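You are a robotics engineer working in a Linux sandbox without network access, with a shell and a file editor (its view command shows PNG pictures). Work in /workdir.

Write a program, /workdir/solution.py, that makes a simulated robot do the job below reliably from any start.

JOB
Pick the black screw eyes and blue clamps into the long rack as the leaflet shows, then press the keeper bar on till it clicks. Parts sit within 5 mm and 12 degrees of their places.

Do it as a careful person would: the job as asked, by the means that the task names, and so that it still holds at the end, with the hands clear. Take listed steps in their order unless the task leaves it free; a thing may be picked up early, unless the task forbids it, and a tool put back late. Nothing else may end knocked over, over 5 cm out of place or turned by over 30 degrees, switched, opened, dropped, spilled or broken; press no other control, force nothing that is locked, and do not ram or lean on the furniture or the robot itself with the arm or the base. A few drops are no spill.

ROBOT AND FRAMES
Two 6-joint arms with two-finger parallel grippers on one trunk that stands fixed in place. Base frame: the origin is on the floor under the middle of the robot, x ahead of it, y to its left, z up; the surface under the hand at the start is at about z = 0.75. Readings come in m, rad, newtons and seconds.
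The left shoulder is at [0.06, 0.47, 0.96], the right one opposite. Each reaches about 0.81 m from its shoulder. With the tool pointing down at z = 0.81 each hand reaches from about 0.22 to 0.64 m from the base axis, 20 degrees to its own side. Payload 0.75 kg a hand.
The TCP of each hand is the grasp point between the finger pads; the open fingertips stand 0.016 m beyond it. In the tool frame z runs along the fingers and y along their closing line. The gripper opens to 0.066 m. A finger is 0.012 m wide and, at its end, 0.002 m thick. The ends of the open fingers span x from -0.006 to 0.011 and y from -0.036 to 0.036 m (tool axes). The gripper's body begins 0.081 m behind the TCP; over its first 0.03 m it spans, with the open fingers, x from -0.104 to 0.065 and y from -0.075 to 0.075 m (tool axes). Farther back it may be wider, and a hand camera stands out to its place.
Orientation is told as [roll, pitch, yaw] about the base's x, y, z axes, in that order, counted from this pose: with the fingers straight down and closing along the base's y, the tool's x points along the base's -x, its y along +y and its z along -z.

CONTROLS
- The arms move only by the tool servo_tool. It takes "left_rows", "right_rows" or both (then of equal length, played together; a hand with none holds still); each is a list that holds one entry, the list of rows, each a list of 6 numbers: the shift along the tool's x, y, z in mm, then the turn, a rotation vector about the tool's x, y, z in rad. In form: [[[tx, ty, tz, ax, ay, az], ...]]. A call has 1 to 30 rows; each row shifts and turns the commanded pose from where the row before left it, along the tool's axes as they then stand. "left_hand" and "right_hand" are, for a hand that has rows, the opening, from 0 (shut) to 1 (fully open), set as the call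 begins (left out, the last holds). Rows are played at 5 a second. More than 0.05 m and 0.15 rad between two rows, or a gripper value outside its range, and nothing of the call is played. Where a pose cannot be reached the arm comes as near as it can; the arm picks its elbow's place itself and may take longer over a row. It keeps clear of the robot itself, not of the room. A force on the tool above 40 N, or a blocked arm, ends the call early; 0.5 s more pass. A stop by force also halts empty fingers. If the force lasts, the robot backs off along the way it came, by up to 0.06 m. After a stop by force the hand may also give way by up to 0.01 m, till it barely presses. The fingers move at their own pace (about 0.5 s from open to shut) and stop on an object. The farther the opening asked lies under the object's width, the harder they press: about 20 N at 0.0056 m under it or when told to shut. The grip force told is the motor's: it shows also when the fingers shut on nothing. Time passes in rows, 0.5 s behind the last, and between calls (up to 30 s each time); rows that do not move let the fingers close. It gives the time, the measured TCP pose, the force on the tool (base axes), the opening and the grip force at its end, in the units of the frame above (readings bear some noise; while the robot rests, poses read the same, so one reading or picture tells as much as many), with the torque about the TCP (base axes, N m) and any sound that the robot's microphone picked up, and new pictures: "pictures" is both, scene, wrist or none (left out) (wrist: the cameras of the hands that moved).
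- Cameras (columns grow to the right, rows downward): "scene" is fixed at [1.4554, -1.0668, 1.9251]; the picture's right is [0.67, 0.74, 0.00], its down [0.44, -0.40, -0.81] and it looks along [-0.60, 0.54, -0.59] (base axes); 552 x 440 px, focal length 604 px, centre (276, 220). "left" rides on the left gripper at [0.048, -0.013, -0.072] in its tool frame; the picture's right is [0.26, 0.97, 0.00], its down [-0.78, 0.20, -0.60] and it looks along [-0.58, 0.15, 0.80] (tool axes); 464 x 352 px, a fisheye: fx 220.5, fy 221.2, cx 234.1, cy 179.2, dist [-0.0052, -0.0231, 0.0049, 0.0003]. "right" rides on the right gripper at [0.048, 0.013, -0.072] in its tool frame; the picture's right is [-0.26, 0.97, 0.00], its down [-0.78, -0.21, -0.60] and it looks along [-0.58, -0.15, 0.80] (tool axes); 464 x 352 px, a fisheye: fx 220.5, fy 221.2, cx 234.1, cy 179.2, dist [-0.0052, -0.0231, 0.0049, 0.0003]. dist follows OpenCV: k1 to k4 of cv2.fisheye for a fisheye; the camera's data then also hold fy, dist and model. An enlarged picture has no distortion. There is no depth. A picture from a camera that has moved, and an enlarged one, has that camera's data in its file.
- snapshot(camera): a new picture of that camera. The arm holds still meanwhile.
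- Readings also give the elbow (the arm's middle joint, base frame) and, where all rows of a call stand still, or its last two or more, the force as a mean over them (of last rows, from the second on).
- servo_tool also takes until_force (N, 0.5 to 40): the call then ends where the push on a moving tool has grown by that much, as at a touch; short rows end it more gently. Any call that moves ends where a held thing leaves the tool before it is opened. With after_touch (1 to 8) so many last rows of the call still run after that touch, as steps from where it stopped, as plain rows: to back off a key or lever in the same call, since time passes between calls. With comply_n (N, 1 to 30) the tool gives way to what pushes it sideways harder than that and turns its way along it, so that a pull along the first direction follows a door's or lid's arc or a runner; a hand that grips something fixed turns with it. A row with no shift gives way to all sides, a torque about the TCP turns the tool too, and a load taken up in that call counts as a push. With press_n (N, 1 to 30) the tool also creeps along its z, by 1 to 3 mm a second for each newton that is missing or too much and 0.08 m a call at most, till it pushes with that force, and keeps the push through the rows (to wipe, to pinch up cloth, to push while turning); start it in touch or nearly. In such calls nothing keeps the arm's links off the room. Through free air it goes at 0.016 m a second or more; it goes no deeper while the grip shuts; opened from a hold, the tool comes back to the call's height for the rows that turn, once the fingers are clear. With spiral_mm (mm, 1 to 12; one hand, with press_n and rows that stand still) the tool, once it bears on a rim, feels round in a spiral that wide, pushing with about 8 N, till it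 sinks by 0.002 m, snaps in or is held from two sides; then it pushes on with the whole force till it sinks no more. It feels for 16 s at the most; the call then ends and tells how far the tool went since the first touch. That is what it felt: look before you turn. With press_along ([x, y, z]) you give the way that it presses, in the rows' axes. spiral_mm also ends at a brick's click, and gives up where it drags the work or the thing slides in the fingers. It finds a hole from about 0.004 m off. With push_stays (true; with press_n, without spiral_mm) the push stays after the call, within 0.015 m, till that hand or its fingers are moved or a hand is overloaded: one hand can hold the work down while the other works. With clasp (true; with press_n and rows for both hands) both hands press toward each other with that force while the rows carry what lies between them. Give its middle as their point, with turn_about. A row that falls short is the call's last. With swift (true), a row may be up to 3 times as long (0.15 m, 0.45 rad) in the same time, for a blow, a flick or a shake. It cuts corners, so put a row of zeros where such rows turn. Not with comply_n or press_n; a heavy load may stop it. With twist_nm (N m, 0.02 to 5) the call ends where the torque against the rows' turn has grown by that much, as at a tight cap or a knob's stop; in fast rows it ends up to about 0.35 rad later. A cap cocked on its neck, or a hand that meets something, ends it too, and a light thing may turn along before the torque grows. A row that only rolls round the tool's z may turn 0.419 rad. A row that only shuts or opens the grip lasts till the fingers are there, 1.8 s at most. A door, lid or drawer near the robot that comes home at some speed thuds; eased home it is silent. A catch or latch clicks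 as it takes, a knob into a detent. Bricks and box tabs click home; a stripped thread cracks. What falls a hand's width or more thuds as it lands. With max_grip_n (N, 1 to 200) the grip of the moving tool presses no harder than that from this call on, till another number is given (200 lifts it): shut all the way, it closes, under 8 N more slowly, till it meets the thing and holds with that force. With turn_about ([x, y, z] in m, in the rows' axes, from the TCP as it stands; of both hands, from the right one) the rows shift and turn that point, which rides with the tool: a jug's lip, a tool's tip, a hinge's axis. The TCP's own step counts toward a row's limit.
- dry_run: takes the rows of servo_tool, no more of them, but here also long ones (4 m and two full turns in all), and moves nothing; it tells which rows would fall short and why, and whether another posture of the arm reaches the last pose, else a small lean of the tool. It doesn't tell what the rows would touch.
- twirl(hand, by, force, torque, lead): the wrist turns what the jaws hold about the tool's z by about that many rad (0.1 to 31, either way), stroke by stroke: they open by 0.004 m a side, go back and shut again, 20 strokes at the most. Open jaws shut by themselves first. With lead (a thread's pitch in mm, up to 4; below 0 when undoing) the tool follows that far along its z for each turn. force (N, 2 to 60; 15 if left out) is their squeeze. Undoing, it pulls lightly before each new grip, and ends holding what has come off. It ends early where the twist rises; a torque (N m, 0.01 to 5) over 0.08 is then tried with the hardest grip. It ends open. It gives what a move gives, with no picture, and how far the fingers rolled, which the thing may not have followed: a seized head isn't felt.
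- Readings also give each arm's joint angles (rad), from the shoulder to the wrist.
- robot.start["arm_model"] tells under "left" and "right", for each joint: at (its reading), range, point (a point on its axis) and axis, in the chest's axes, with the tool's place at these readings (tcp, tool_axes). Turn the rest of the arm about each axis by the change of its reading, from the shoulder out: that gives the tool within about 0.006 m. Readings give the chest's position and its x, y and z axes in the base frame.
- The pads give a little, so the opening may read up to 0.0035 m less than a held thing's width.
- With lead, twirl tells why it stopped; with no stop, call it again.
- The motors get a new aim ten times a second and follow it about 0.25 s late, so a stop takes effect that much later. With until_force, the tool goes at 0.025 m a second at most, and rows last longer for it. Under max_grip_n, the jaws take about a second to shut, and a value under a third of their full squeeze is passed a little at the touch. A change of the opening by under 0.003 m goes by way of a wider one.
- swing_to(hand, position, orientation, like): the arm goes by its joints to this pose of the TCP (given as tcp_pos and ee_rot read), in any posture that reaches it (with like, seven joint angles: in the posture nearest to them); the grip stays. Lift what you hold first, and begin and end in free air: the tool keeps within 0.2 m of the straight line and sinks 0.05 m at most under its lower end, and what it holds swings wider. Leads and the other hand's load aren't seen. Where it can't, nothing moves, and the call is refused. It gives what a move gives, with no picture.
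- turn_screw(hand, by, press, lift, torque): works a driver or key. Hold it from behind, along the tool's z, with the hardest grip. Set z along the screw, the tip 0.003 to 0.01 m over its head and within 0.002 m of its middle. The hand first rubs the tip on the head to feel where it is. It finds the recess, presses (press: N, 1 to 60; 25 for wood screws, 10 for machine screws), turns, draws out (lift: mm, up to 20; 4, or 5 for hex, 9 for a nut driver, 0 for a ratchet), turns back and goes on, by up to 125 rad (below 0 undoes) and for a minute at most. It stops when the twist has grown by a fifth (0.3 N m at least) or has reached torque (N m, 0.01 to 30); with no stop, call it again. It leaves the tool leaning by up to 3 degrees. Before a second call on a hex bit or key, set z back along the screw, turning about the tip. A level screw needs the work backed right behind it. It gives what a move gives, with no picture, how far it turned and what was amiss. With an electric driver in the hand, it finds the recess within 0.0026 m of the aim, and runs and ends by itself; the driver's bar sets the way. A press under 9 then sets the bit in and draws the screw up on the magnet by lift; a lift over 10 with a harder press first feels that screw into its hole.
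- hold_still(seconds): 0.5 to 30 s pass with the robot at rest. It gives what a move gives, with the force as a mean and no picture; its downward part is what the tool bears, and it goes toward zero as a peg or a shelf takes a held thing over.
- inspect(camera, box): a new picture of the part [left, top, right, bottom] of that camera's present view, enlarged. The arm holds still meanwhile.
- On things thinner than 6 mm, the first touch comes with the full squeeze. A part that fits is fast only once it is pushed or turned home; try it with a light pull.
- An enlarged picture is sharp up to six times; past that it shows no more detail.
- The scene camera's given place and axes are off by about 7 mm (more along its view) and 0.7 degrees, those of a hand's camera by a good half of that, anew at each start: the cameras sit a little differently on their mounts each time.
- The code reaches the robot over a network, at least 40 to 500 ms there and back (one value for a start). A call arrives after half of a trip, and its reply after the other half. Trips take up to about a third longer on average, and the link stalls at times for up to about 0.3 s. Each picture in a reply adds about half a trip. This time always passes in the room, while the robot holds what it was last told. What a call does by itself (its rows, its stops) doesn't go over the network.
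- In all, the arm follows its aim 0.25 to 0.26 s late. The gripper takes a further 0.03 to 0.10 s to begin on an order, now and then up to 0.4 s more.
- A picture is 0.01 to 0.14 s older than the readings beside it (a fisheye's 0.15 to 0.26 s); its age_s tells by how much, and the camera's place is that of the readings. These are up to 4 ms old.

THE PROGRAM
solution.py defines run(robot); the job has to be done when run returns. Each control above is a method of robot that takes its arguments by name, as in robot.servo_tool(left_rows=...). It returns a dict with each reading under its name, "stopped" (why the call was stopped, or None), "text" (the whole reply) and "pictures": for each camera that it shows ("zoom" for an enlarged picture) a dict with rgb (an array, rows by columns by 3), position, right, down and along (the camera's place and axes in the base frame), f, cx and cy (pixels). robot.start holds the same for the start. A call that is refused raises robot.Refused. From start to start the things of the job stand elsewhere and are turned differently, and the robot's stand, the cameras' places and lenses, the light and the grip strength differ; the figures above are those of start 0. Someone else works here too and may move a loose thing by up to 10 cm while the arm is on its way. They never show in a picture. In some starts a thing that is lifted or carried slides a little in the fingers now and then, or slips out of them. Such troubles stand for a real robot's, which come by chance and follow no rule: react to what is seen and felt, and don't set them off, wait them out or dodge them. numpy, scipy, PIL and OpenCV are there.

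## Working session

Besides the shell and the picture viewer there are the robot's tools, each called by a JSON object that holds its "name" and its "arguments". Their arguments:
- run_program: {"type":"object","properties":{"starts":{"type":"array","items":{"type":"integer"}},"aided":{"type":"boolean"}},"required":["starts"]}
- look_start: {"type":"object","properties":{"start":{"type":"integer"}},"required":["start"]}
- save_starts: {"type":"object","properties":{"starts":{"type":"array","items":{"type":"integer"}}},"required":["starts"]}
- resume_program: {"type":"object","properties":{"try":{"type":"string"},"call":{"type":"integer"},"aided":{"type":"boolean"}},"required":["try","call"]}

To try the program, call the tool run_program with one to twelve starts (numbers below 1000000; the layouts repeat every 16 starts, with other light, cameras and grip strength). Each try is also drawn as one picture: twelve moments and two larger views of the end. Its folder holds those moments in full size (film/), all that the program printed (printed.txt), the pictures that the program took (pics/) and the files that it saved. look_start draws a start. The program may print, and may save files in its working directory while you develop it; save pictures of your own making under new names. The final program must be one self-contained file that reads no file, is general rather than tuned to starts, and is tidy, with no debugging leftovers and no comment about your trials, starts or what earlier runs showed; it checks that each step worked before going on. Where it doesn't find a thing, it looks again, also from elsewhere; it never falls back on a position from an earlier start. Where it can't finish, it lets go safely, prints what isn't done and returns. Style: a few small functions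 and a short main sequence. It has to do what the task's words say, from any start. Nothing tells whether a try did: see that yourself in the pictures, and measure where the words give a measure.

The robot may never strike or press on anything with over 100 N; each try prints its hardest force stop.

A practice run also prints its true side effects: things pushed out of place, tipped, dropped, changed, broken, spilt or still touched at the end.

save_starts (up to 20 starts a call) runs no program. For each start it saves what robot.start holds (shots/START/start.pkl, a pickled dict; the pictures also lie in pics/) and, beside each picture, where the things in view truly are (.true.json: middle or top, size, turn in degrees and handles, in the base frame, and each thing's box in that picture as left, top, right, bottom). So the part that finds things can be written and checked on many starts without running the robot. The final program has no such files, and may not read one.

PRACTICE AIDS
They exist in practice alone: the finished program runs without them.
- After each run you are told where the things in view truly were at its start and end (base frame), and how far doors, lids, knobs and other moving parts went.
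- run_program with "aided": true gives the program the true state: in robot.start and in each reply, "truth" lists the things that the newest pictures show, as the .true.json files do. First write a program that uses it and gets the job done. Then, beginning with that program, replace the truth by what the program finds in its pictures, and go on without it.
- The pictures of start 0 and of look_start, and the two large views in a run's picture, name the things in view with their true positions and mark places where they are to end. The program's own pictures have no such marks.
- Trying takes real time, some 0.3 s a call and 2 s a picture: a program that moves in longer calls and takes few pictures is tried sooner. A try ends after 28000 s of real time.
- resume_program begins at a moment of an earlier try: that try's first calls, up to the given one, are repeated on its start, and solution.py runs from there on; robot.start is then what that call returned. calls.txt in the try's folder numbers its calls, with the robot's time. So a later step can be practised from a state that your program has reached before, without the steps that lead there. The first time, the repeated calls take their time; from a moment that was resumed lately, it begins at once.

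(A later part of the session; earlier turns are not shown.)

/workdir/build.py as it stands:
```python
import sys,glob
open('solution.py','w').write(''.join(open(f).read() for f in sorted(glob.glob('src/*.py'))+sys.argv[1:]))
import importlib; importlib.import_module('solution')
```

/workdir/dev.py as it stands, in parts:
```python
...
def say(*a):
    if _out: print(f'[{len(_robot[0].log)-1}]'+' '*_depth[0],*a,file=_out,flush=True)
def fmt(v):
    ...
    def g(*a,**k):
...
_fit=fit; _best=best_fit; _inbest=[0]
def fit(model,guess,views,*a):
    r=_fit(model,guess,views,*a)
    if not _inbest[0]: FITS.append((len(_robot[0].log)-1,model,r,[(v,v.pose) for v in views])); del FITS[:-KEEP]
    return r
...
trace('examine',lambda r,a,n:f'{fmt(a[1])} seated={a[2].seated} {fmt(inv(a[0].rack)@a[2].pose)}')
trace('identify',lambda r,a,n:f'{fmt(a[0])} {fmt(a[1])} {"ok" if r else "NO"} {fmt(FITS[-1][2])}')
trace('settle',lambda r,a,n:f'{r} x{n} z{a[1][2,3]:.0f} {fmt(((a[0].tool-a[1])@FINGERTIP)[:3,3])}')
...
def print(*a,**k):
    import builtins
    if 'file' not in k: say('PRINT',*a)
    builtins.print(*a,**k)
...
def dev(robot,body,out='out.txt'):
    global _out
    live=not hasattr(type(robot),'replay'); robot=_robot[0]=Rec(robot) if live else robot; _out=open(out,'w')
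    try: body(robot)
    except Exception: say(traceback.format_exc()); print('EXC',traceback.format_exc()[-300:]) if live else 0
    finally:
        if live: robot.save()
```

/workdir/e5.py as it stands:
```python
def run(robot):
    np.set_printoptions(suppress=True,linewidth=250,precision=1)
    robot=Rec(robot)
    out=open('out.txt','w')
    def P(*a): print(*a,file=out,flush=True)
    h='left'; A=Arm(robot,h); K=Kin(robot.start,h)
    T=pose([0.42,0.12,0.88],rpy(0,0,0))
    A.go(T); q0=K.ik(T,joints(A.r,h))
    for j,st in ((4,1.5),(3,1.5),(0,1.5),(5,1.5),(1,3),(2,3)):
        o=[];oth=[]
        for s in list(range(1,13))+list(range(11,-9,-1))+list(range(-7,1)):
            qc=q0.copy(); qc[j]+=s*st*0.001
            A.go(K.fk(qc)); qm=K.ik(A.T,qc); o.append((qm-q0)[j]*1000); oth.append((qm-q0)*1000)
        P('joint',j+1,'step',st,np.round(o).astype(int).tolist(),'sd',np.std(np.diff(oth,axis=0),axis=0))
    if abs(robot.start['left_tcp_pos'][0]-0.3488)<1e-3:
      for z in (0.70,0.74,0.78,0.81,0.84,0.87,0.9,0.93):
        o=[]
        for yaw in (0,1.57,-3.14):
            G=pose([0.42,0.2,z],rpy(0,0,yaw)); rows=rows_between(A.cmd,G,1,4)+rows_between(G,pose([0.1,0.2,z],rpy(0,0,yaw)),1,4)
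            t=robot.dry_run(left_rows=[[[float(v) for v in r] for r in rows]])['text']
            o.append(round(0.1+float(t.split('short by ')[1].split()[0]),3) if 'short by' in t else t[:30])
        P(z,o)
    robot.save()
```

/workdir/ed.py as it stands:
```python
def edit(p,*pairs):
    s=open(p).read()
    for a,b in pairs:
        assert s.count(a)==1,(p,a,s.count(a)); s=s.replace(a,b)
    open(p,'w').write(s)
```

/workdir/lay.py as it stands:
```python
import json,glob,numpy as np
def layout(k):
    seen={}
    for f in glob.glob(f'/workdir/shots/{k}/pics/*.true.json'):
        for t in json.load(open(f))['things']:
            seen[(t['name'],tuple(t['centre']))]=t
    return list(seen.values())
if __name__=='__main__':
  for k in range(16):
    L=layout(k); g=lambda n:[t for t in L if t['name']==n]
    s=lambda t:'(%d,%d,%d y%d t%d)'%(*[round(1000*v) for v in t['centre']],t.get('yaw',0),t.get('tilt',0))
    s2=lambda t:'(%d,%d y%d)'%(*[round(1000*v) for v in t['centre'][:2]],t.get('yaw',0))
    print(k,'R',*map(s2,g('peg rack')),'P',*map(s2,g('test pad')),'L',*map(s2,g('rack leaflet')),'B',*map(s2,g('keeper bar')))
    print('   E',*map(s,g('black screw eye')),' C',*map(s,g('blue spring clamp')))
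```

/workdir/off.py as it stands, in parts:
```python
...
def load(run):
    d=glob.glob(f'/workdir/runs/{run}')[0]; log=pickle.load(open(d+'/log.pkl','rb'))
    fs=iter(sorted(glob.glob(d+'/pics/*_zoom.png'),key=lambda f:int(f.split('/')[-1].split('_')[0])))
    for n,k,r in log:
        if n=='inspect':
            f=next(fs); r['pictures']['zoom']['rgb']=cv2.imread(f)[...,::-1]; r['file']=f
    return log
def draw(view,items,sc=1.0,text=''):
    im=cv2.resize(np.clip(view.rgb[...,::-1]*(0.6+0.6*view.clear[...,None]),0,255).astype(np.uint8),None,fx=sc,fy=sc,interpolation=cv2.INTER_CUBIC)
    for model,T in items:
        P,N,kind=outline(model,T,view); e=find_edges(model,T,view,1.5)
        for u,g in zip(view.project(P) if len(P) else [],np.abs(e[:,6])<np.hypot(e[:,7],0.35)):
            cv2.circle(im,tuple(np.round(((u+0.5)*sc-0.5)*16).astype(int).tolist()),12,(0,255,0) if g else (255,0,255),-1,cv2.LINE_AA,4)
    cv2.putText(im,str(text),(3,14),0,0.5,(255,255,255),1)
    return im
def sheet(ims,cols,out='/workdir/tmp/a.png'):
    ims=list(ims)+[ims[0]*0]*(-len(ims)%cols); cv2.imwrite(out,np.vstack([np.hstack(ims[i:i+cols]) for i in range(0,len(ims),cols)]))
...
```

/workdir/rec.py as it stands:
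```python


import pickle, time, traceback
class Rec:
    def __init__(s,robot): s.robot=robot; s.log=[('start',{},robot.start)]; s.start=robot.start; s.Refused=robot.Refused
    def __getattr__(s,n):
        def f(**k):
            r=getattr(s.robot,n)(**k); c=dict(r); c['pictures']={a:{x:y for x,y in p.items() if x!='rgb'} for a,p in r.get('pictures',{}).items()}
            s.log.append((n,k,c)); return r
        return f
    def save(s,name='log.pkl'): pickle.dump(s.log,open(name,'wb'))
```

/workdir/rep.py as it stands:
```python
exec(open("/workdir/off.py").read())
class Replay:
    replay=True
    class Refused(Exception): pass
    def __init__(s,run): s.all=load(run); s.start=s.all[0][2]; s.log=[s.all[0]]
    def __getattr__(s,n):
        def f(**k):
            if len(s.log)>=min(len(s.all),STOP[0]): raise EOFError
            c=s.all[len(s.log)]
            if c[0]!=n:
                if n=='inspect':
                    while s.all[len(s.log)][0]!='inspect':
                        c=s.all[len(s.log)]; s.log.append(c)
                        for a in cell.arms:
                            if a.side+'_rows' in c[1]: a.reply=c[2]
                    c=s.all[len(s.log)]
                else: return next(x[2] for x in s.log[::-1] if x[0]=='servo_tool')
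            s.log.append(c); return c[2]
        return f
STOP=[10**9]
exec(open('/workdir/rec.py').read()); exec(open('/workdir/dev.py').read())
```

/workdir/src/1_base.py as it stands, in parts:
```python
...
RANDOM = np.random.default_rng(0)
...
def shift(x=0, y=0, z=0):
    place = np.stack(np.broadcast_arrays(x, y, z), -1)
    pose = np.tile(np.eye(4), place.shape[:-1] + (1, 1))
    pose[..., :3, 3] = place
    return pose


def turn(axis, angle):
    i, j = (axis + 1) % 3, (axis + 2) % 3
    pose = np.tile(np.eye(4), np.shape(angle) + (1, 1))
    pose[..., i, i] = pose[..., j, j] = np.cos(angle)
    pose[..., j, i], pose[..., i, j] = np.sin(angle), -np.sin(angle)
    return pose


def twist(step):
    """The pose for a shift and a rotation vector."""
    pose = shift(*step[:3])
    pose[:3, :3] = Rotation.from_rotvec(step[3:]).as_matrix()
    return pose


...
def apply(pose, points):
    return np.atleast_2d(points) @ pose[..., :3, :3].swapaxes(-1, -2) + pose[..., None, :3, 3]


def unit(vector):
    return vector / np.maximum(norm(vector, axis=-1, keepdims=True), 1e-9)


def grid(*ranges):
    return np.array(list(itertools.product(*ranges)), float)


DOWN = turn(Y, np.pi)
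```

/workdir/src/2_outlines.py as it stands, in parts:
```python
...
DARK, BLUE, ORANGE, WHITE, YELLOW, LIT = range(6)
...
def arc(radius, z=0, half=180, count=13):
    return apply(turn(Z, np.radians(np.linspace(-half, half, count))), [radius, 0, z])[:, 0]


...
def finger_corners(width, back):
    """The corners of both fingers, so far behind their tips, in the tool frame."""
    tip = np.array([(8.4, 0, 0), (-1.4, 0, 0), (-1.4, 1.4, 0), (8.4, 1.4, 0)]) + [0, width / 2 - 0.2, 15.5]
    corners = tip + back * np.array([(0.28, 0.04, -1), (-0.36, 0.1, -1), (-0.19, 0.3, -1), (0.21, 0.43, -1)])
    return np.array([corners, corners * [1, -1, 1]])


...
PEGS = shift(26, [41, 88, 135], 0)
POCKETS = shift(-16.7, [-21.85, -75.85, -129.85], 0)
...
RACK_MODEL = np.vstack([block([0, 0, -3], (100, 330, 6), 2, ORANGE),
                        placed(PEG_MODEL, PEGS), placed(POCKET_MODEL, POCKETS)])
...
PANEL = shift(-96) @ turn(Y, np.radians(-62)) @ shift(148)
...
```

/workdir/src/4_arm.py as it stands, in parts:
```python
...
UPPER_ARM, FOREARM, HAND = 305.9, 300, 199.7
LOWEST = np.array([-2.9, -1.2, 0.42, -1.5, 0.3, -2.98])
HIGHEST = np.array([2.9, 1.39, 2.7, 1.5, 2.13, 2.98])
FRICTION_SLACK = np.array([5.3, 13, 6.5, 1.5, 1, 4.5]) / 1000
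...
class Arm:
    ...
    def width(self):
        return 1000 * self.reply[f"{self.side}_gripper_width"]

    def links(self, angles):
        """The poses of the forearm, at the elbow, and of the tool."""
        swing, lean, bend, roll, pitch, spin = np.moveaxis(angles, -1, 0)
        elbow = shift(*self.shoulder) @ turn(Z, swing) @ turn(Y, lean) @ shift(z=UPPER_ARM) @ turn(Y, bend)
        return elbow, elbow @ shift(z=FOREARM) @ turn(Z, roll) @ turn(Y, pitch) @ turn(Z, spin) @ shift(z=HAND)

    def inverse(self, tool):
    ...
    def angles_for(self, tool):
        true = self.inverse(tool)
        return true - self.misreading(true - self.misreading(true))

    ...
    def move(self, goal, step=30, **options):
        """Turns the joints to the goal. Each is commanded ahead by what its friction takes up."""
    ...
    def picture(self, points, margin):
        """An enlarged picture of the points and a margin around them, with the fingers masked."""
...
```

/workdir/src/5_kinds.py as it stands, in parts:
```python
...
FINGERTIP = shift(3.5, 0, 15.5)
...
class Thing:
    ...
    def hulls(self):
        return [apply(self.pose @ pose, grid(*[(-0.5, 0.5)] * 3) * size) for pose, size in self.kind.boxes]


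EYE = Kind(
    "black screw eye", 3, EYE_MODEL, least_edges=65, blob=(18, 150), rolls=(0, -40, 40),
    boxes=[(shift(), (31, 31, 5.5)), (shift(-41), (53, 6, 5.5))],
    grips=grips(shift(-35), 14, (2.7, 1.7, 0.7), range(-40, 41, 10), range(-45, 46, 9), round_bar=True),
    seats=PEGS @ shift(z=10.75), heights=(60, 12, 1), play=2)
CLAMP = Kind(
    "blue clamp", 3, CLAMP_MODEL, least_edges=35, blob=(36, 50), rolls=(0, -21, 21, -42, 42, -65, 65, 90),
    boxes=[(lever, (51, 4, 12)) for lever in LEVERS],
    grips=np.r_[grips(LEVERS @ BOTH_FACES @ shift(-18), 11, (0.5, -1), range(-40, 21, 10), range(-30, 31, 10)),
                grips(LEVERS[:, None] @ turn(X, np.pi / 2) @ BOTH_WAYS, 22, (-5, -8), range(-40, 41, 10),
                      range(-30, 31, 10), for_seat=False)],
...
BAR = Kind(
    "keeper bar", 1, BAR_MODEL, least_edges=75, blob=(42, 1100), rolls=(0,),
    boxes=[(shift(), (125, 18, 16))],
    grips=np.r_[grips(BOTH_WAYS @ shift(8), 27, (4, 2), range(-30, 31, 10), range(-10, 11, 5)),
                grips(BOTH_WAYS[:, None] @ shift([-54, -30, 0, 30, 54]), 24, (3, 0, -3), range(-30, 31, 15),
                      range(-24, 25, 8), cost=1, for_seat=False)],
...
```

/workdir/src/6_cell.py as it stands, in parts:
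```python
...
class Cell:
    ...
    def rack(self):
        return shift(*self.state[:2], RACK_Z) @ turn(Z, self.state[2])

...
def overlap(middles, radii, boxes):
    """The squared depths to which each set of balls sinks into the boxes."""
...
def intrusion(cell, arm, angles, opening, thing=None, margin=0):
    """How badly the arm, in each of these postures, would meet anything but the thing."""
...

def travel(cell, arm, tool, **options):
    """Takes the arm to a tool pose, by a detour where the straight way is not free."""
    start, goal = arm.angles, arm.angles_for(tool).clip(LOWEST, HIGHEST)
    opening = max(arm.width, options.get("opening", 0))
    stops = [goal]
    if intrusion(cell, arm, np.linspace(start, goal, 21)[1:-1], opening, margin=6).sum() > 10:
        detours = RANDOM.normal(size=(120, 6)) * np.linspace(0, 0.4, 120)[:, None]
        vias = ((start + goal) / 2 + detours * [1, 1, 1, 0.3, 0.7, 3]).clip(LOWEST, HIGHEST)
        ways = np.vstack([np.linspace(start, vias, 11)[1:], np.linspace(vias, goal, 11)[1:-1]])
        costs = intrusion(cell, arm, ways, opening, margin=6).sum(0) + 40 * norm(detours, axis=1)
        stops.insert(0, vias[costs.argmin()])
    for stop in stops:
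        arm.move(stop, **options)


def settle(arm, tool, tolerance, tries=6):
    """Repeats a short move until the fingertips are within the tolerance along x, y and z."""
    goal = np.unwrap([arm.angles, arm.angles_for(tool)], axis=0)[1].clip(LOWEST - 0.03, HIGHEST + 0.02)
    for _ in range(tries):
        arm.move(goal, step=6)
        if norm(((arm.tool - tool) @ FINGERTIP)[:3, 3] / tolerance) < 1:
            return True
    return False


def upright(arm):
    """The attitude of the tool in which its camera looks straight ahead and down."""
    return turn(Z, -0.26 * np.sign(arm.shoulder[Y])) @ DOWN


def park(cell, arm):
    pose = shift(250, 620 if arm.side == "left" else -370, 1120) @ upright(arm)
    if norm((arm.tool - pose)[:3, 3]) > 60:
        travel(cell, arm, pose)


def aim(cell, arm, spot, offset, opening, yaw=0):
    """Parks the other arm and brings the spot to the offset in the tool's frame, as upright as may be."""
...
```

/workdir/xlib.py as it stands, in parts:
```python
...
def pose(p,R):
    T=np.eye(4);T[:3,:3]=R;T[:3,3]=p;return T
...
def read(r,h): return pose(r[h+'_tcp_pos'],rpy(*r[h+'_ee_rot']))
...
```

```bash
cd /workdir && sed -i 's/22, (-5, -8)/22, (-10, -12)/' src/5_kinds.py && python build.py rec.py dev.py
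```

```text
(no output)
```

{"name": "run_program", "arguments": {"starts": [8,1,3], "aided": true}}

```text
start 8: the program ran to its end; ended at 6 s after 1 calls; force stops 0; side effects: none; picture: runs/017_start8/film.png
truly, at the start (base frame, m): peg rack middle [0.438, 0.18, 0.789], turned -90.0 degrees; black screw eye middle [0.441, 0.449, 0.764], turned 52.0 degrees; black screw eye middle [0.309, 0.409, 0.764], turned -98.0 degrees; black screw eye middle [0.464, -0.095, 0.764], turned 170.0 degrees; blue spring clamp middle [0.31, 0.039, 0.767], turned -176.0 degrees; blue spring clamp middle [0.307, 0.193, 0.767], turned 34.0 degrees; blue spring clamp middle [0.358, -0.077, 0.767], turned -1.0 degrees; keeper bar middle [0.475, 0.1, 0.775], turned -90.0 degrees; clamp lever middle [0.308, 0.054, 0.767], turned to -0.0 degrees (shut 0.0, open 27.0); clamp lever middle [0.358, -0.093, 0.767], turned to -0.0 degrees (shut 0.0, open 27.0); clamp lever middle [0.316, 0.18, 0.767], turned to -0.0 degrees (shut 0.0, open 27.0); test pad middle [0.39, 0.18, 0.755], turned -90.0 degrees; clamp tray middle [0.562, 0.41, 0.766], turned -90.0 degrees; eye tray middle [0.562, 0.565, 0.766], turned -90.0 degrees; rack leaflet middle [0.381, -0.387, 0.883], turned -92.0 degrees; spring clamp middle [0.697, 0.04, 0.796], turned 60.0 degrees
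truly, at the end (base frame, m): peg rack middle [0.438, 0.18, 0.789], turned -90.0 degrees; black screw eye middle [0.441, 0.449, 0.764], turned 52.0 degrees; black screw eye middle [0.309, 0.409, 0.764], turned -98.0 degrees; black screw eye middle [0.464, -0.095, 0.764], turned 170.0 degrees; blue spring clamp middle [0.31, 0.039, 0.767], turned -176.0 degrees; blue spring clamp middle [0.307, 0.193, 0.767], turned 34.0 degrees; blue spring clamp middle [0.358, -0.077, 0.767], turned -1.0 degrees; keeper bar middle [0.475, 0.1, 0.775], turned -90.0 degrees; clamp tray middle [0.562, 0.41, 0.766], turned -90.0 degrees; clamp lever middle [0.316, 0.18, 0.767], turned to -0.0 degrees (shut 0.0, open 27.0); eye tray middle [0.562, 0.565, 0.766], turned -90.0 degrees; test pad middle [0.39, 0.18, 0.755], turned -90.0 degrees
truly, parts that move: clamp lever turns from 0 (shut) to 27 (open) degrees: -0 at the start, -0 to -0 on the way, -0 at the end; clamp lever turns from 0 (shut) to 27 (open) degrees: -0 at the start, -0 to -0 on the way, -0 at the end; clamp lever turns from 0 (shut) to 27 (open) degrees: -0 at the start, -0 to -0 on the way, -0 at the end; clamp lever turns from 0 (shut) to 27 (open) degrees: -0 at the start, -0 to -0 on the way, -0 at the end
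EXC ^^
  File "solution.py", line 715, in travel
    arm.move(stop, **options)
    ~~~~~~~~^^^^^^^^^^^^^^^^^
  File "solution.py", line 410, in move
    raise Failed(f"the {self.side} arm was stopped: {self.reply['stopped'] or 'out of reach'}")
<run_path>.Failed: the right arm was stopped: out of reach

start 1: the program ran to its end; ended at 19 s after 6 calls; force stops 0; side effects: none; picture: runs/017_start1/film.png
truly, at the start (base frame, m): peg rack middle [0.481, 0.014, 0.789], turned -91.0 degrees; black screw eye middle [0.484, 0.326, 0.759], turned -94.0 degrees; black screw eye middle [0.403, 0.321, 0.76], turned 107.0 degrees; black screw eye middle [0.398, 0.155, 0.764], turned 91.0 degrees; blue spring clamp middle [0.32, -0.165, 0.767], turned 142.0 degrees; blue spring clamp middle [0.35, 0.003, 0.767], turned 72.0 degrees; blue spring clamp middle [0.444, -0.214, 0.767], turned -67.0 degrees; keeper bar middle [0.515, -0.067, 0.775], turned -91.0 degrees; clamp lever middle [0.329, -0.152, 0.767], turned to -0.0 degrees (shut 0.0, open 27.0); clamp lever middle [0.365, -0.001, 0.767], turned to -0.0 degrees (shut 0.0, open 27.0); clamp lever middle [0.43, -0.221, 0.767], turned to -0.0 degrees (shut 0.0, open 27.0); test pad middle [0.433, 0.015, 0.755], turned -91.0 degrees; clamp tray middle [0.612, 0.26, 0.766], turned -90.0 degrees; eye tray middle [0.612, 0.415, 0.766], turned -90.0 degrees
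truly, at the end (base frame, m): peg rack middle [0.481, 0.014, 0.789], turned -91.0 degrees; black screw eye middle [0.484, 0.326, 0.759], turned -94.0 degrees; black screw eye middle [0.403, 0.321, 0.76], turned 107.0 degrees; black screw eye middle [0.398, 0.155, 0.764], turned 91.0 degrees; blue spring clamp middle [0.32, -0.165, 0.767], turned 142.0 degrees; blue spring clamp middle [0.35, 0.003, 0.767], turned 72.0 degrees; blue spring clamp middle [0.444, -0.214, 0.767], turned -67.0 degrees; keeper bar middle [0.515, -0.067, 0.775], turned -91.0 degrees; clamp lever middle [0.365, -0.001, 0.767], turned to -0.0 degrees (shut 0.0, open 27.0); test pad middle [0.433, 0.015, 0.755], turned -91.0 degrees; rack leaflet middle [0.441, -0.535, 0.883], turned -88.0 degrees; clamp tray middle [0.612, 0.26, 0.766], turned -90.0 degrees; clamp lever middle [0.43, -0.221, 0.767], turned to -0.0 degrees (shut 0.0, open 27.0); clamp lever middle [0.329, -0.152, 0.767], turned to -0.0 degrees (shut 0.0, open 27.0)
truly, parts that move: clamp lever turns from 0 (shut) to 27 (open) degrees: -0 at the start, -0 to -0 on the way, -0 at the end; clamp lever turns from 0 (shut) to 27 (open) degrees: -0 at the start, -0 to -0 on the way, -0 at the end; clamp lever turns from 0 (shut) to 27 (open) degrees: -0 at the start, -0 to -0 on the way, -0 at the end
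EXC  "solution.py", line 546, in <genexpr>
    found = max(fit(model, where(), [view], prior, min(2 + 2.5 * doubt, 25), nudge=nudge) for nudge in nudges)
                ~~~^^^^^^^^^^^^^^^^^^^^^^^^^^^^^^^^^^^^^^^^^^^^^^^^^^^^^^^^^^^^^^^^^^^^^^
TypeError: fit() got an unexpected keyword argument 'nudge'

start 3: the program ran to its end; ended at 6 s after 1 calls; force stops 0; side effects: none; picture: runs/017_start3/film.png
truly, at the start (base frame, m): peg rack middle [0.388, 0.13, 0.789], turned -90.0 degrees; black screw eye middle [0.327, 0.477, 0.753], turned 49.0 degrees; black screw eye middle [0.3, 0.339, 0.764], turned -174.0 degrees; black screw eye middle [0.229, 0.017, 0.764], turned 51.0 degrees; blue spring clamp middle [0.236, 0.168, 0.767], turned 169.0 degrees; blue spring clamp middle [0.207, 0.109, 0.752], turned 73.0 degrees; blue spring clamp middle [0.313, -0.106, 0.767], turned 30.0 degrees; keeper bar middle [0.425, 0.05, 0.775], turned -90.0 degrees; clamp lever middle [0.322, -0.12, 0.767], turned to -0.0 degrees (shut 0.0, open 27.0); test pad middle [0.34, 0.13, 0.755], turned -90.0 degrees; clamp lever middle [0.209, 0.114, 0.767], turned to -0.0 degrees (shut 0.0, open 27.0); clamp lever middle [0.238, 0.183, 0.767], turned to -0.0 degrees (shut 0.0, open 27.0); clamp tray middle [0.512, 0.36, 0.766], turned -90.0 degrees; spring clamp middle [0.647, -0.01, 0.796], turned 60.0 degrees; clamp lever middle [0.662, -0.017, 0.796], turned to -0.0 degrees (shut 0.0, open 27.0); screw eye middle [0.646, -0.117, 0.793], turned -75.0 degrees
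truly, at the end (base frame, m): peg rack middle [0.388, 0.13, 0.789], turned -90.0 degrees; black screw eye middle [0.327, 0.477, 0.753], turned 49.0 degrees; black screw eye middle [0.3, 0.339, 0.764], turned -174.0 degrees; black screw eye middle [0.229, 0.017, 0.764], turned 51.0 degrees; blue spring clamp middle [0.236, 0.168, 0.767], turned 169.0 degrees; blue spring clamp middle [0.207, 0.109, 0.752], turned 73.0 degrees; blue spring clamp middle [0.313, -0.106, 0.767], turned 30.0 degrees; keeper bar middle [0.425, 0.05, 0.775], turned -90.0 degrees; clamp lever middle [0.238, 0.183, 0.767], turned to -0.0 degrees (shut 0.0, open 27.0); clamp tray middle [0.512, 0.36, 0.766], turned -90.0 degrees; test pad middle [0.34, 0.13, 0.755], turned -90.0 degrees; clamp lever middle [0.209, 0.114, 0.767], turned to -0.0 degrees (shut 0.0, open 27.0); eye tray middle [0.512, 0.515, 0.766], turned -90.0 degrees
truly, parts that move: clamp lever turns from 0 (shut) to 27 (open) degrees: -0 at the start, -0 to -0 on the way, -0 at the end; clamp lever turns from 0 (shut) to 27 (open) degrees: -0 at the start, -0 to -0 on the way, -0 at the end; clamp lever turns from 0 (shut) to 27 (open) degrees: -0 at the start, -0 to -0 on the way, -0 at the end; clamp lever turns from 0 (shut) to 27 (open) degrees: -0 at the start, -0 to -0 on the way, -0 at the end
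EXC ^^
  File "solution.py", line 715, in travel
    arm.move(stop, **options)
    ~~~~~~~~^^^^^^^^^^^^^^^^^
  File "solution.py", line 410, in move
    raise Failed(f"the {self.side} arm was stopped: {self.reply['stopped'] or 'out of reach'}")
<run_path>.Failed: the right arm was stopped: out of reach
```

```bash
cd /workdir && sed -i 's/^def fit(model,guess,views,\*a):/def fit(model,guess,views,*a,**k):/; s/r=_fit(model,guess,views,\*a)/r=_fit(model,guess,views,*a,**k)/' dev.py && cat > an17.py <<'E'
exec(open('rep.py').read())
for s in (8,3):
    r=Replay(f'017_start{s}'); cell=Cell(r); a=cell.arms[1]
    print(r.start['arm_model']['right']['range'], a.angles, fmt(a.tool))
    n,k,rep=r.all[1]; print([l for l in rep['text'].split('\n') if 'reach' in l or 'right_joint' in l or 'right_tcp' in l])
    T=a.links(a.command)[1]
    for i,row in enumerate(k['right_rows'][0]):
        T=T@twist(row)
        if i%3==0: print(i,a.inverse(T),fmt(T))
    print(a.inverse(shift(250,-370,1120)@upright(a)))
E
python an17.py
```

```text
[[-3.05433, 3.05433], [-1.81514, 1.22173], [0.0, 0.0], [0.03491, 3.10669], [-3.05433, 3.05433], [-1.8326, 2.19911], [-3.05433, 3.05433]] [1.14 0.94 0.54 0.   1.68 1.13] <285.3 22.8 966.7|0.4 0.6 -1.2>
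['right_tcp_pos: [0.1648, -0.3733, 1.3896]', 'right_joint angles: [0.145, -0.497, 0.0, 0.831, 0.487, 2.105, 0.201]', "right hand out of reach, approached as far as the arm can: row 25 (row 25: the arm can't take that pose from this posture; short by 0.02 m and 0.035 rad)"]
0 [1.12 0.88 0.54 0.01 1.7  1.1 ] <294.3 13.9 1001.4|0.9 -0.3 1.7>
3 [1.04 0.72 0.55 0.03 1.74 1.  ] <313.8 -22.9 1077.4|2.6 -2.3 6.7>
6 [0.97 0.57 0.57 0.05 1.79 0.9 ] <323.4 -68.7 1148.0|4.2 -5.4 11.3>
9 [0.89 0.42 0.58 0.07 1.84 0.8 ] <321.7 -121.0 1211.9|5.7 -9.5 15.3>
12 [0.82 0.26 0.6  0.1  1.88 0.7 ] <308.3 -176.8 1267.6|7.1 -14.4 18.5>
15 [0.75 0.11 0.61 0.12 1.93 0.6 ] <283.2 -233.5 1314.0|8.4 -20.2 20.8>
18 [ 0.67 -0.05  0.63  0.14  1.98  0.5 ] <247.1 -288.3 1350.4|9.7 -26.5 22.0>
21 [ 0.6  -0.2   0.64  0.16  2.02  0.41] <201.3 -338.6 1376.0|11.4 -33.4 21.9>
24 [-2.62 -0.3   0.66 -2.75  2.71  0.58] <147.7 -382.3 1390.4|13.8 -40.4 20.2>
[ 0.48 -0.26  1.61 -0.    1.79  0.22]
[[-3.05433, 3.05433], [-1.81514, 1.22173], [0.0, 0.0], [0.03491, 3.10669], [-3.05433, 3.05433], [-1.8326, 2.19911], [-3.05433, 3.05433]] [1.02 1.04 0.37 0.   1.76 1.01] <351.1 1.7 966.6|0.4 0.8 -1.1>
['right_tcp_pos: [0.1714, -0.3801, 1.3976]', 'right_joint angles: [0.147, -0.454, 0.0, 0.744, 0.443, 2.133, 0.175]', 'right hand out of reach, approached as far as the arm can: row 25 (row 25: the arm is stretched; short by 0.019 m and 0.035 rad)']
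0 [0.99 0.97 0.37 0.01 1.77 0.98] <358.0 -7.8 1002.1|1.0 -0.5 1.6>
3 [0.93 0.81 0.4  0.03 1.82 0.89] <370.3 -45.6 1080.0|2.7 -3.1 6.4>
6 [0.86 0.65 0.42 0.05 1.86 0.8 ] <372.0 -91.2 1152.3|4.3 -6.6 10.7>
9 [0.79 0.49 0.45 0.07 1.9  0.7 ] <362.3 -142.2 1217.6|5.9 -11.0 14.2>
12 [0.73 0.33 0.47 0.1  1.94 0.61] <340.9 -195.9 1274.5|7.3 -16.2 16.9>
15 [0.66 0.17 0.5  0.12 1.98 0.52] <308.2 -249.8 1321.8|8.8 -22.0 18.7>
18 [0.59 0.01 0.52 0.14 2.03 0.43] <265.4 -301.1 1358.6|10.4 -28.3 19.5>
21 [ 0.53 -0.15  0.54  0.16  2.07  0.33] <213.7 -347.8 1384.3|12.4 -35.0 18.9>
24 [-2.68 -0.26  0.57 -2.79  2.67  0.46] <155.3 -387.8 1398.5|15.2 -41.7 16.6>
[ 0.48 -0.26  1.61 -0.    1.79  0.22]
```

```bash
cd /workdir && python - <<'E'
s=open('src/6_cell.py').read()
a=s.index("def travel("); b=s.index("def settle(")
s=s[:a]+'''def hazard(cell, arm, routes, opening):
    """What each route, a list of postures, costs in length and in closeness to things."""
    postures = np.linspace(routes[:, :-1], routes[:, 1:], 15, axis=2)
    elbows, tools = arm.links(postures)
    steps = norm(np.diff(apply(tools, [(0, 0, 0), (-80, 0, -110)]), axis=2), axis=-1).max(-1)
    over_shoulder = np.maximum(130 - norm((apply(elbows, [0, 0, FOREARM]) - arm.shoulder)[..., 0, :2], axis=-1), 0)
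    closeness = intrusion(cell, arm, postures, opening, margin=8) + over_shoulder ** 2
    return ((1 + closeness[..., 1:] + closeness[..., :-1]) * steps).sum((1, 2))


def travel(cell, arm, tool, **options):
    """Takes the arm to a tool pose, by a raised detour where the straight way is not free."""
    start, goal = arm.angles, arm.angles_for(tool).clip(LOWEST, HIGHEST)
    routes = np.tile([start, start, goal, goal], (80, 1, 1))
    stops = [goal]
    if intrusion(cell, arm, np.linspace(start, goal, 31), opening, margin=8).max() > 4:
        detours = RANDOM.normal([0, -0.3, 0, 0, 0.3, 0], [0.15, 0.15, 0.15, 0, 0.1, 0.3], (80, 2, 6))
        routes[:, 1:3] = (routes[:, 1:3] + detours * RANDOM.random((80, 2, 1)) ** 2).clip(LOWEST, HIGHEST)
        stops = routes[hazard(cell, arm, routes, opening).argmin(), 1:]
    for stop in stops:
        arm.move(stop, **options)


'''+s[b:]
open('src/6_cell.py','w').write(s)
E
cat > an17.py <<'E'
exec(open('rep.py').read())
for s in (8,3):
    r=Replay(f'017_start{s}'); cell=Cell(r); a=cell.arms[1]
    a.move=lambda q,**k: print(q,fmt(a.links(q)[1]))
    t=time.time(); park(cell,a); print(time.time()-t)
E
python an17.py; python build.py rec.py dev.py
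```

```text
Traceback (most recent call last):
  File "/workdir/an17.py", line 5, in <module>
    t=time.time(); park(cell,a); print(time.time()-t)
                   ~~~~^^^^^^^^
  File "/workdir/src/6_cell.py", line 239, in park
    travel(cell, arm, pose)
    ~~~~~~^^^^^^^^^^^^^^^^^
  File "/workdir/src/6_cell.py", line 213, in travel
    if intrusion(cell, arm, np.linspace(start, goal, 31), opening, margin=8).max() > 4:
                                                          ^^^^^^^
NameError: name 'opening' is not defined
```

{"name": "run_program", "arguments": {"starts": [8], "aided": true}}

```text
start 8: the program ran to its end; ended at 0 s after 0 calls; force stops 0; side effects: none; picture: runs/018_start8/film.png
truly, at the start (base frame, m): peg rack middle [0.438, 0.18, 0.789], turned -90.0 degrees; black screw eye middle [0.441, 0.449, 0.764], turned 52.0 degrees; black screw eye middle [0.309, 0.409, 0.764], turned -98.0 degrees; black screw eye middle [0.464, -0.095, 0.764], turned 170.0 degrees; blue spring clamp middle [0.31, 0.039, 0.767], turned -176.0 degrees; blue spring clamp middle [0.307, 0.193, 0.767], turned 34.0 degrees; blue spring clamp middle [0.358, -0.077, 0.767], turned -1.0 degrees; keeper bar middle [0.475, 0.1, 0.775], turned -90.0 degrees; clamp lever middle [0.308, 0.054, 0.767], turned to -0.0 degrees (shut 0.0, open 27.0); clamp lever middle [0.358, -0.093, 0.767], turned to -0.0 degrees (shut 0.0, open 27.0); clamp lever middle [0.316, 0.18, 0.767], turned to -0.0 degrees (shut 0.0, open 27.0); test pad middle [0.39, 0.18, 0.755], turned -90.0 degrees; clamp tray middle [0.562, 0.41, 0.766], turned -90.0 degrees; eye tray middle [0.562, 0.565, 0.766], turned -90.0 degrees; rack leaflet middle [0.381, -0.387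, 0.883], turned -92.0 degrees; spring clamp middle [0.697, 0.04, 0.796], turned 60.0 degrees
truly, at the end (base frame, m): peg rack middle [0.438, 0.18, 0.789], turned -90.0 degrees; black screw eye middle [0.441, 0.449, 0.764], turned 52.0 degrees; black screw eye middle [0.309, 0.409, 0.764], turned -98.0 degrees; black screw eye middle [0.464, -0.095, 0.764], turned 170.0 degrees; blue spring clamp middle [0.31, 0.039, 0.767], turned -176.0 degrees; blue spring clamp middle [0.307, 0.193, 0.767], turned 34.0 degrees; blue spring clamp middle [0.358, -0.077, 0.767], turned -1.0 degrees; keeper bar middle [0.475, 0.1, 0.775], turned -90.0 degrees; clamp lever middle [0.308, 0.054, 0.767], turned to -0.0 degrees (shut 0.0, open 27.0); clamp lever middle [0.358, -0.093, 0.767], turned to -0.0 degrees (shut 0.0, open 27.0); clamp lever middle [0.316, 0.18, 0.767], turned to -0.0 degrees (shut 0.0, open 27.0); test pad middle [0.39, 0.18, 0.755], turned -90.0 degrees; clamp tray middle [0.562, 0.41, 0.766], turned -90.0 degrees; eye tray middle [0.562, 0.565, 0.766], turned -90.0 degrees; rack leaflet middle [0.381, -0.387, 0.883], turned -92.0 degrees; spring clamp middle [0.697, 0.04, 0.796], turned 60.0 degrees
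truly, parts that move: clamp lever turns from 0 (shut) to 27 (open) degrees: -0 at the start, -0 to -0 on the way, -0 at the end; clamp lever turns from 0 (shut) to 27 (open) degrees: -0 at the start, -0 to -0 on the way, -0 at the end; clamp lever turns from 0 (shut) to 27 (open) degrees: -0 at the start, -0 to -0 on the way, -0 at the end
EXC n park
    travel(cell, arm, pose)
    ~~~~~~^^^^^^^^^^^^^^^^^
  File "solution.py", line 718, in travel
    if intrusion(cell, arm, np.linspace(start, goal, 31), opening, margin=8).max() > 4:
                                                          ^^^^^^^
NameError: name 'opening' is not defined
```

```bash
cd /workdir && python - <<'E'
from ed import edit
edit('src/6_cell.py',("    routes = np.tile([start","    opening = max(arm.width, options.get(\"opening\", 0))\n    routes = np.tile([start"))
E
cat > mock.py <<'E'
"""Crude kinematic stand-in for the robot, to smoke-test program logic offline: python mock.py LAYOUT [slip|move|rack]"""
exec(open('rep.py').read())
from lay import layout
class Mock:
    class Refused(Exception): pass
    def __init__(s,k,trouble):
        s.start=pickle.load(open(f'shots/{k}/start.pkl','rb')); s.trouble=trouble; s.n=0; s.carried=0
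        s.arm={a:Arm(s,a,np.zeros((4,6))) for a in('left','right')}
        s.cmd={a:x.links(x.command)[1] for a,x in s.arm.items()}; s.T={a:x.reading for a,x in s.arm.items()}; s.w=dict(left=66,right=66); s.held={}
        L=layout(k); P=lambda t:shift(*np.multiply(t['centre'],1000))@turn(Z,np.radians(t.get('yaw',0))); g=lambda n:[t for t in L if t['name']==n]
        lev=lambda T,z:shift(z=z-T[2,3])@T
        s.rack=lev(P(g('peg rack')[0])@turn(Z,np.pi/2),767); s.pad=lev(P(g('test pad')[0])@turn(Z,np.pi/2),761)
        s.leaf=lev(P(g('rack leaflet')[0])@turn(Z,np.pi/2) if g('rack leaflet') else s.pad@shift(y=-550),752); s.foam=shift(s.pad[0,3]+145,s.pad[1,3],790)
        s.things=[Thing(EYE,P(t)@turn(Z,np.pi)@shift(25.4)) for t in g('black screw eye')]+[Thing(BAR,P(g('keeper bar')[0]))]
        s.things+=[Thing(CLAMP,P(t)@shift(y=-7.8) if t.get('tilt',0)<80 else P(t)@shift(z=8.3)@turn(X,np.pi/2)@turn(Z,-0.2566)) for t in g('blue spring clamp')]
    def reply(s,**more):
        r=dict(stopped=None,text='',**more)
        for a,T in s.T.items():
            r[a+'_tcp_pos']=T[:3,3]/1000; r[a+'_ee_rot']=Rotation.from_matrix((T@DOWN)[:3,:3]).as_euler('xyz'); r[a+'_gripper_width']=s.w[a]/1000
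        return r
    def fall(s,t):
        m=t.middle; yaw=np.arctan2(t.pose[1,0],t.pose[0,0]); q=apply(inv(s.rack),t.pose[:3,3])[0]
        z=767 if (abs(q[:2])<(50,165)).all() else 761 if (abs(apply(inv(s.pad),m)[0,:2])<(110,280)).all() else 750
        peg=norm(PEGS[:,:2,3]-q[:2],axis=1).min()<6
        t.pose=shift(*t.pose[:2,3],z+{EYE:2.75+8*peg,CLAMP:6,BAR:8+40*peg}[t.kind])@turn(Z,yaw)
    def servo_tool(s,**k):
        a='left' if 'left_rows' in k else 'right'; A=s.arm[a]; more={}; text=''; stopped=None; s.n+=1
        if a+'_hand' in k:
            w=66*k[a+'_hand']
            if w>s.w[a] and a in s.held: s.fall(s.held.pop(a)[0])
            if w==0 and s.w[a]>5:
                tip=(s.T[a]@FINGERTIP@shift(z=-4))[:3,3]
                for t in s.things:
                    if overlap(tip[None],3.5,[(t.pose@p,z) for p,z in t.kind.boxes])>0: s.held[a]=t,inv(s.T[a])@t.pose
            s.w[a]={EYE:5,CLAMP:2.3,BAR:17.5}[s.held[a][0].kind] if a in s.held else w
        assert 1<=len(k[a+'_rows'][0])<=30
        for row in k[a+'_rows'][0]:
            assert norm(row[:3])<=50 and norm(row[3:])<=.15
            c=s.cmd[a]@twist(row); q=A.inverse(c)
            if norm((A.links(q)[1]-c)[:3,3])>3 or q[4]>2.2 or abs(q[5])>3.054 or abs(q-A.inverse(s.cmd[a])).max()>1: text='out of reach'; say('OUT OF REACH',str(q)); break
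            s.cmd[a]=c
        s.T[a]=A.links(A.inverse(s.cmd[a])+[0,.014,.003,0,.004,0])[1]
        q=A.inverse(s.T[a]); old=getattr(A,'q',q); A.q=np.clip(old,q-FRICTION_SLACK,q+FRICTION_SLACK); s.T[a]=A.links(A.q)[1]
        if a in s.held:
            t,h=s.held[a]; t.pose=s.T[a]@h; s.carried+=1
            if 'press_n' in k: more['heard']='snap'
            if s.trouble=='slip' and s.carried in(3,30): s.fall(s.held.pop(a)[0]); s.w[a]=0; stopped='left the tool'; t.pose=shift(-110,10,-6)@t.pose; s.fall(t)
            if s.trouble=='rack' and s.carried==12:
                D=shift(-30,40)
                for u in s.things:
                    if (abs(apply(inv(s.rack),u.middle)[0,:2])<(50,165)).all() and u is not t: u.pose=D@u.pose
                s.rack=D@s.rack
        if s.trouble=='move' and abs(s.w[a]-14)<.1: t=min(s.things,key=lambda t:norm(t.middle-s.T[a][:3,3])); t.pose=shift(-20,-70)@t.pose; s.fall(t); s.trouble=''
        return s.reply(**more)|dict(text=text,stopped=stopped)
    def inspect(s,camera,box):
        A=s.arm[camera]; C=s.T[camera]@A.mount; u=(grid(box[::2],box[1::2])-[A.lens['cx'],A.lens['cy']])/A.lens['f']; assert box[2]>box[0] and box[3]>box[1],box
        u=unit(u)*np.tan(np.minimum(norm(u,axis=1,keepdims=True),1.134)); f=464/np.ptp(u,axis=0).max(); c=232-f*(u.max(0)+u.min(0))/2
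        im=np.zeros((928,928,3),np.uint8); im[:]=(225,155,70); Ci=inv(C)
        def px(p): l=apply(Ci,p); return ((l[:,:2]/np.maximum(l[:,2:],5)*f+c)*2-.5).clip(-2e4,2e4),l[:,2]
        def hull(p,col):
            p=np.array(p); z=apply(Ci,p)[:,2]; q=list(p[z>=10])+[a+(b-a)*(10-za)/(zb-za) for a,za in zip(p,z) for b,zb in zip(p,z) if za<10<zb]
            if len(q)>2: cv2.fillConvexPoly(im,cv2.convexHull((px(np.array(q))[0]*4).round().astype(np.int32)),col,8,2)
        def rods(m,T,col,r=0):
            p=apply(T,np.vstack([m[:,:3]+k*m[:,3:6] for k in(-.8,0,.8)])); u,z=px(p)
            for v,d,R in zip(u,z,np.tile(m[:,9]+r,3)):
                if d>10: cv2.circle(im,(int(v[0]*4),int(v[1]*4)),int(8*f*R/d),col,-1,8,2)
        B=lambda T,size:apply(T,grid(*[(-.5,.5)]*3)*size)
        hull(B(s.pad,(220,560,0)),(200,165,70)); hull(B(s.foam@shift(200,-180),(400,550,0)),(180,140,50)); hull(B(s.leaf,(193,420,0)),(210,210,205)); hull(B(s.leaf@PANEL,(297,420,0)),(210,210,205))
        hull(B(s.rack@shift(z=-3),(99,329,5)),(245,125,60))
        for p in POCKETS:
            for T,l in((shift(y=13.9)@turn(Z,-.263),48),(shift(y=-13.9)@turn(Z,.263),48),(shift(-29.5)@turn(Z,np.pi/2),36)): hull(B(s.rack@p@T@shift(z=3.2),(l,3.1,0)),(200,95,40))
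        for p in PEGS: hull(apply(s.rack@p,arc(16.6,7,count=25)),(215,105,45))
        for t in s.things:
            if t.kind is not BAR: rods(t.kind.model,t.pose,(45,45,45) if t.kind is EYE else (40,55,120))
        rods(RACK_MODEL[RACK_MODEL[:,11]==WHITE],s.rack,(215,205,195))
        for t in s.things:
            if t.kind is BAR: hull(t.hulls[0],(60,60,62))
        for fg in np.concatenate([finger_corners(s.w[camera],b) for b in(0,70)],1): hull(apply(s.T[camera],fg),(35,35,35))
        return dict(pictures=dict(zoom=dict(rgb=cv2.resize(im,(464,464),interpolation=cv2.INTER_AREA),f=f,cx=c[0],cy=c[1])))
if __name__=='__main__':
    k=int(sys.argv[1]); m=Mock(k,(sys.argv+[''])[2]); Rec.save=lambda s:0; t=time.time(); dev(m,_run,f'tmp/mock{k}.txt')
    print(k,'calls',len(_robot[0].log),'cpu %.0f'%(time.time()-t))
E
export OMP_NUM_THREADS=1 OPENBLAS_NUM_THREADS=1; python mock.py 8 & python mock.py 3; wait
```

```text
EXC ll)
    ~~~~~~~~~~~~^^^^^^
  File "/workdir/src/7_find.py", line 116, in get_bearings
    find_rack(cell, left)
    ~~~~~~~~~^^^^^^^^^^^^
  File "<string>", line 24, in g
  File "/workdir/src/7_find.py", line 55, in find_rack
    raise Failed("the rack was not found")
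Failed: the rack was not found

8 calls 21 cpu 7
EXC ll)
    ~~~~~~~~~~~~^^^^^^
  File "/workdir/src/7_find.py", line 116, in get_bearings
    find_rack(cell, left)
    ~~~~~~~~~^^^^^^^^^^^^
  File "<string>", line 24, in g
  File "/workdir/src/7_find.py", line 55, in find_rack
    raise Failed("the rack was not found")
Failed: the rack was not found

3 calls 21 cpu 8
```

```bash
cd /workdir && head -8 tmp/mock8.txt; sed -i 's/(245,125,60)/(250,115,45)/; s/(200,95,40)/(205,95,35)/; s/(215,105,45)/(215,98,36)/; s/(200,165,70))/(200,165,65))/' mock.py;  cat > an18.py <<'E'
__name__='x'; exec(open('mock.py').read())
m=Mock(8,''); cell=Cell(m); _robot[0]=Rec(m); a=cell.arms[0]; aim(cell,a,(420,90,761),(-20,0,340),0); v=a.picture((420,90,761),330)
sheet([draw(v,[]),draw(v,[(RACK_MODEL,m.rack)])],2); print(fmt(a.tool), fmt(m.T['left']))
E
python an18.py
```

```text
[8]  learn L 42 False n294 s0.44 [0. 0. 0.]
[11]  learn L 45 False n296 s0.44 [0. 0. 0.]
[14]  learn L 47 False n293 s0.43 [0. 0. 0.]
[17]  learn L 49 False n312 s0.46 [0. 0. 0.]
[20]  learn L 51 False n286 s0.43 [0. 0. 0.]
[20]  find_rack FAILED the rack was not found
[20] Traceback (most recent call last):
  File "<string>", line 65, in dev
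<400.6 162.5 1092.8|-14.6 -2.9 -11.1> <400.6 162.5 1092.8|-14.6 -2.9 -11.1>
```

View /workdir/tmp/a.png

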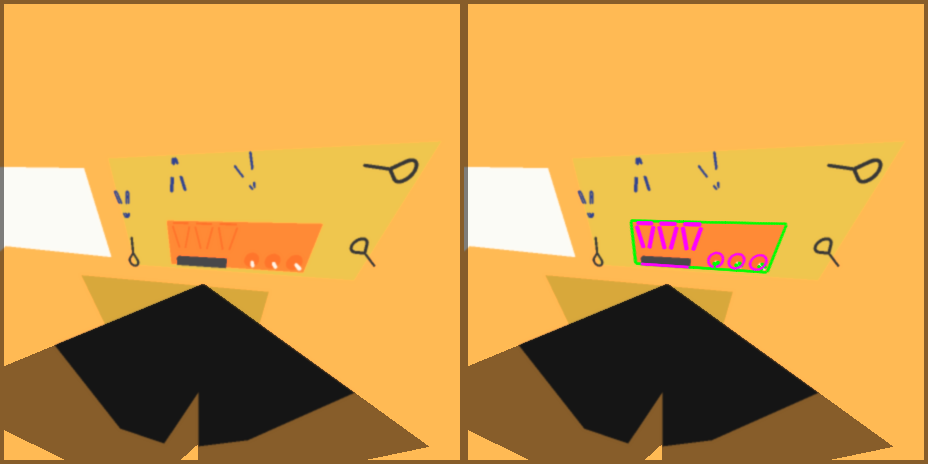

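```bash
cd /workdir && sed -i 's/(250,115,45)/(215,98,38)/; s/(205,95,35)/(255,120,48)/; s/(215,98,36)/(255,120,48)/' mock.py; export OMP_NUM_THREADS=1 OPENBLAS_NUM_THREADS=1; timeout 500 python mock.py 8 & timeout 500 python mock.py 3; wait
```

```text
EXC ^^^^^
  File "/workdir/src/7_find.py", line 91, in note_things
    pose = identify(kind, spot, [cell.look(arm, spot, 75)])
  File "<string>", line 28, in g
  File "<string>", line 43, in <lambda>
ValueError: The truth value of an array with more than one element is ambiguous. Use a.any() or a.all()

3 calls 50 cpu 6
EXC ^^^^^
  File "/workdir/src/7_find.py", line 91, in note_things
    pose = identify(kind, spot, [cell.look(arm, spot, 75)])
  File "<string>", line 28, in g
  File "<string>", line 43, in <lambda>
ValueError: The truth value of an array with more than one element is ambiguous. Use a.any() or a.all()

8 calls 50 cpu 6
```

```bash
cd /workdir && sed -i 's/"ok" if r else "NO"/"NO" if r is None else "ok"/' dev.py; export OMP_NUM_THREADS=1 OPENBLAS_NUM_THREADS=1; timeout 500 python mock.py 8 & timeout 500 python mock.py 3; wait
```

```text
The rack is filled and the keeper bar is on.
3 calls 315 cpu 43
The rack is filled and the keeper bar is on.
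8 calls 338 cpu 47
```

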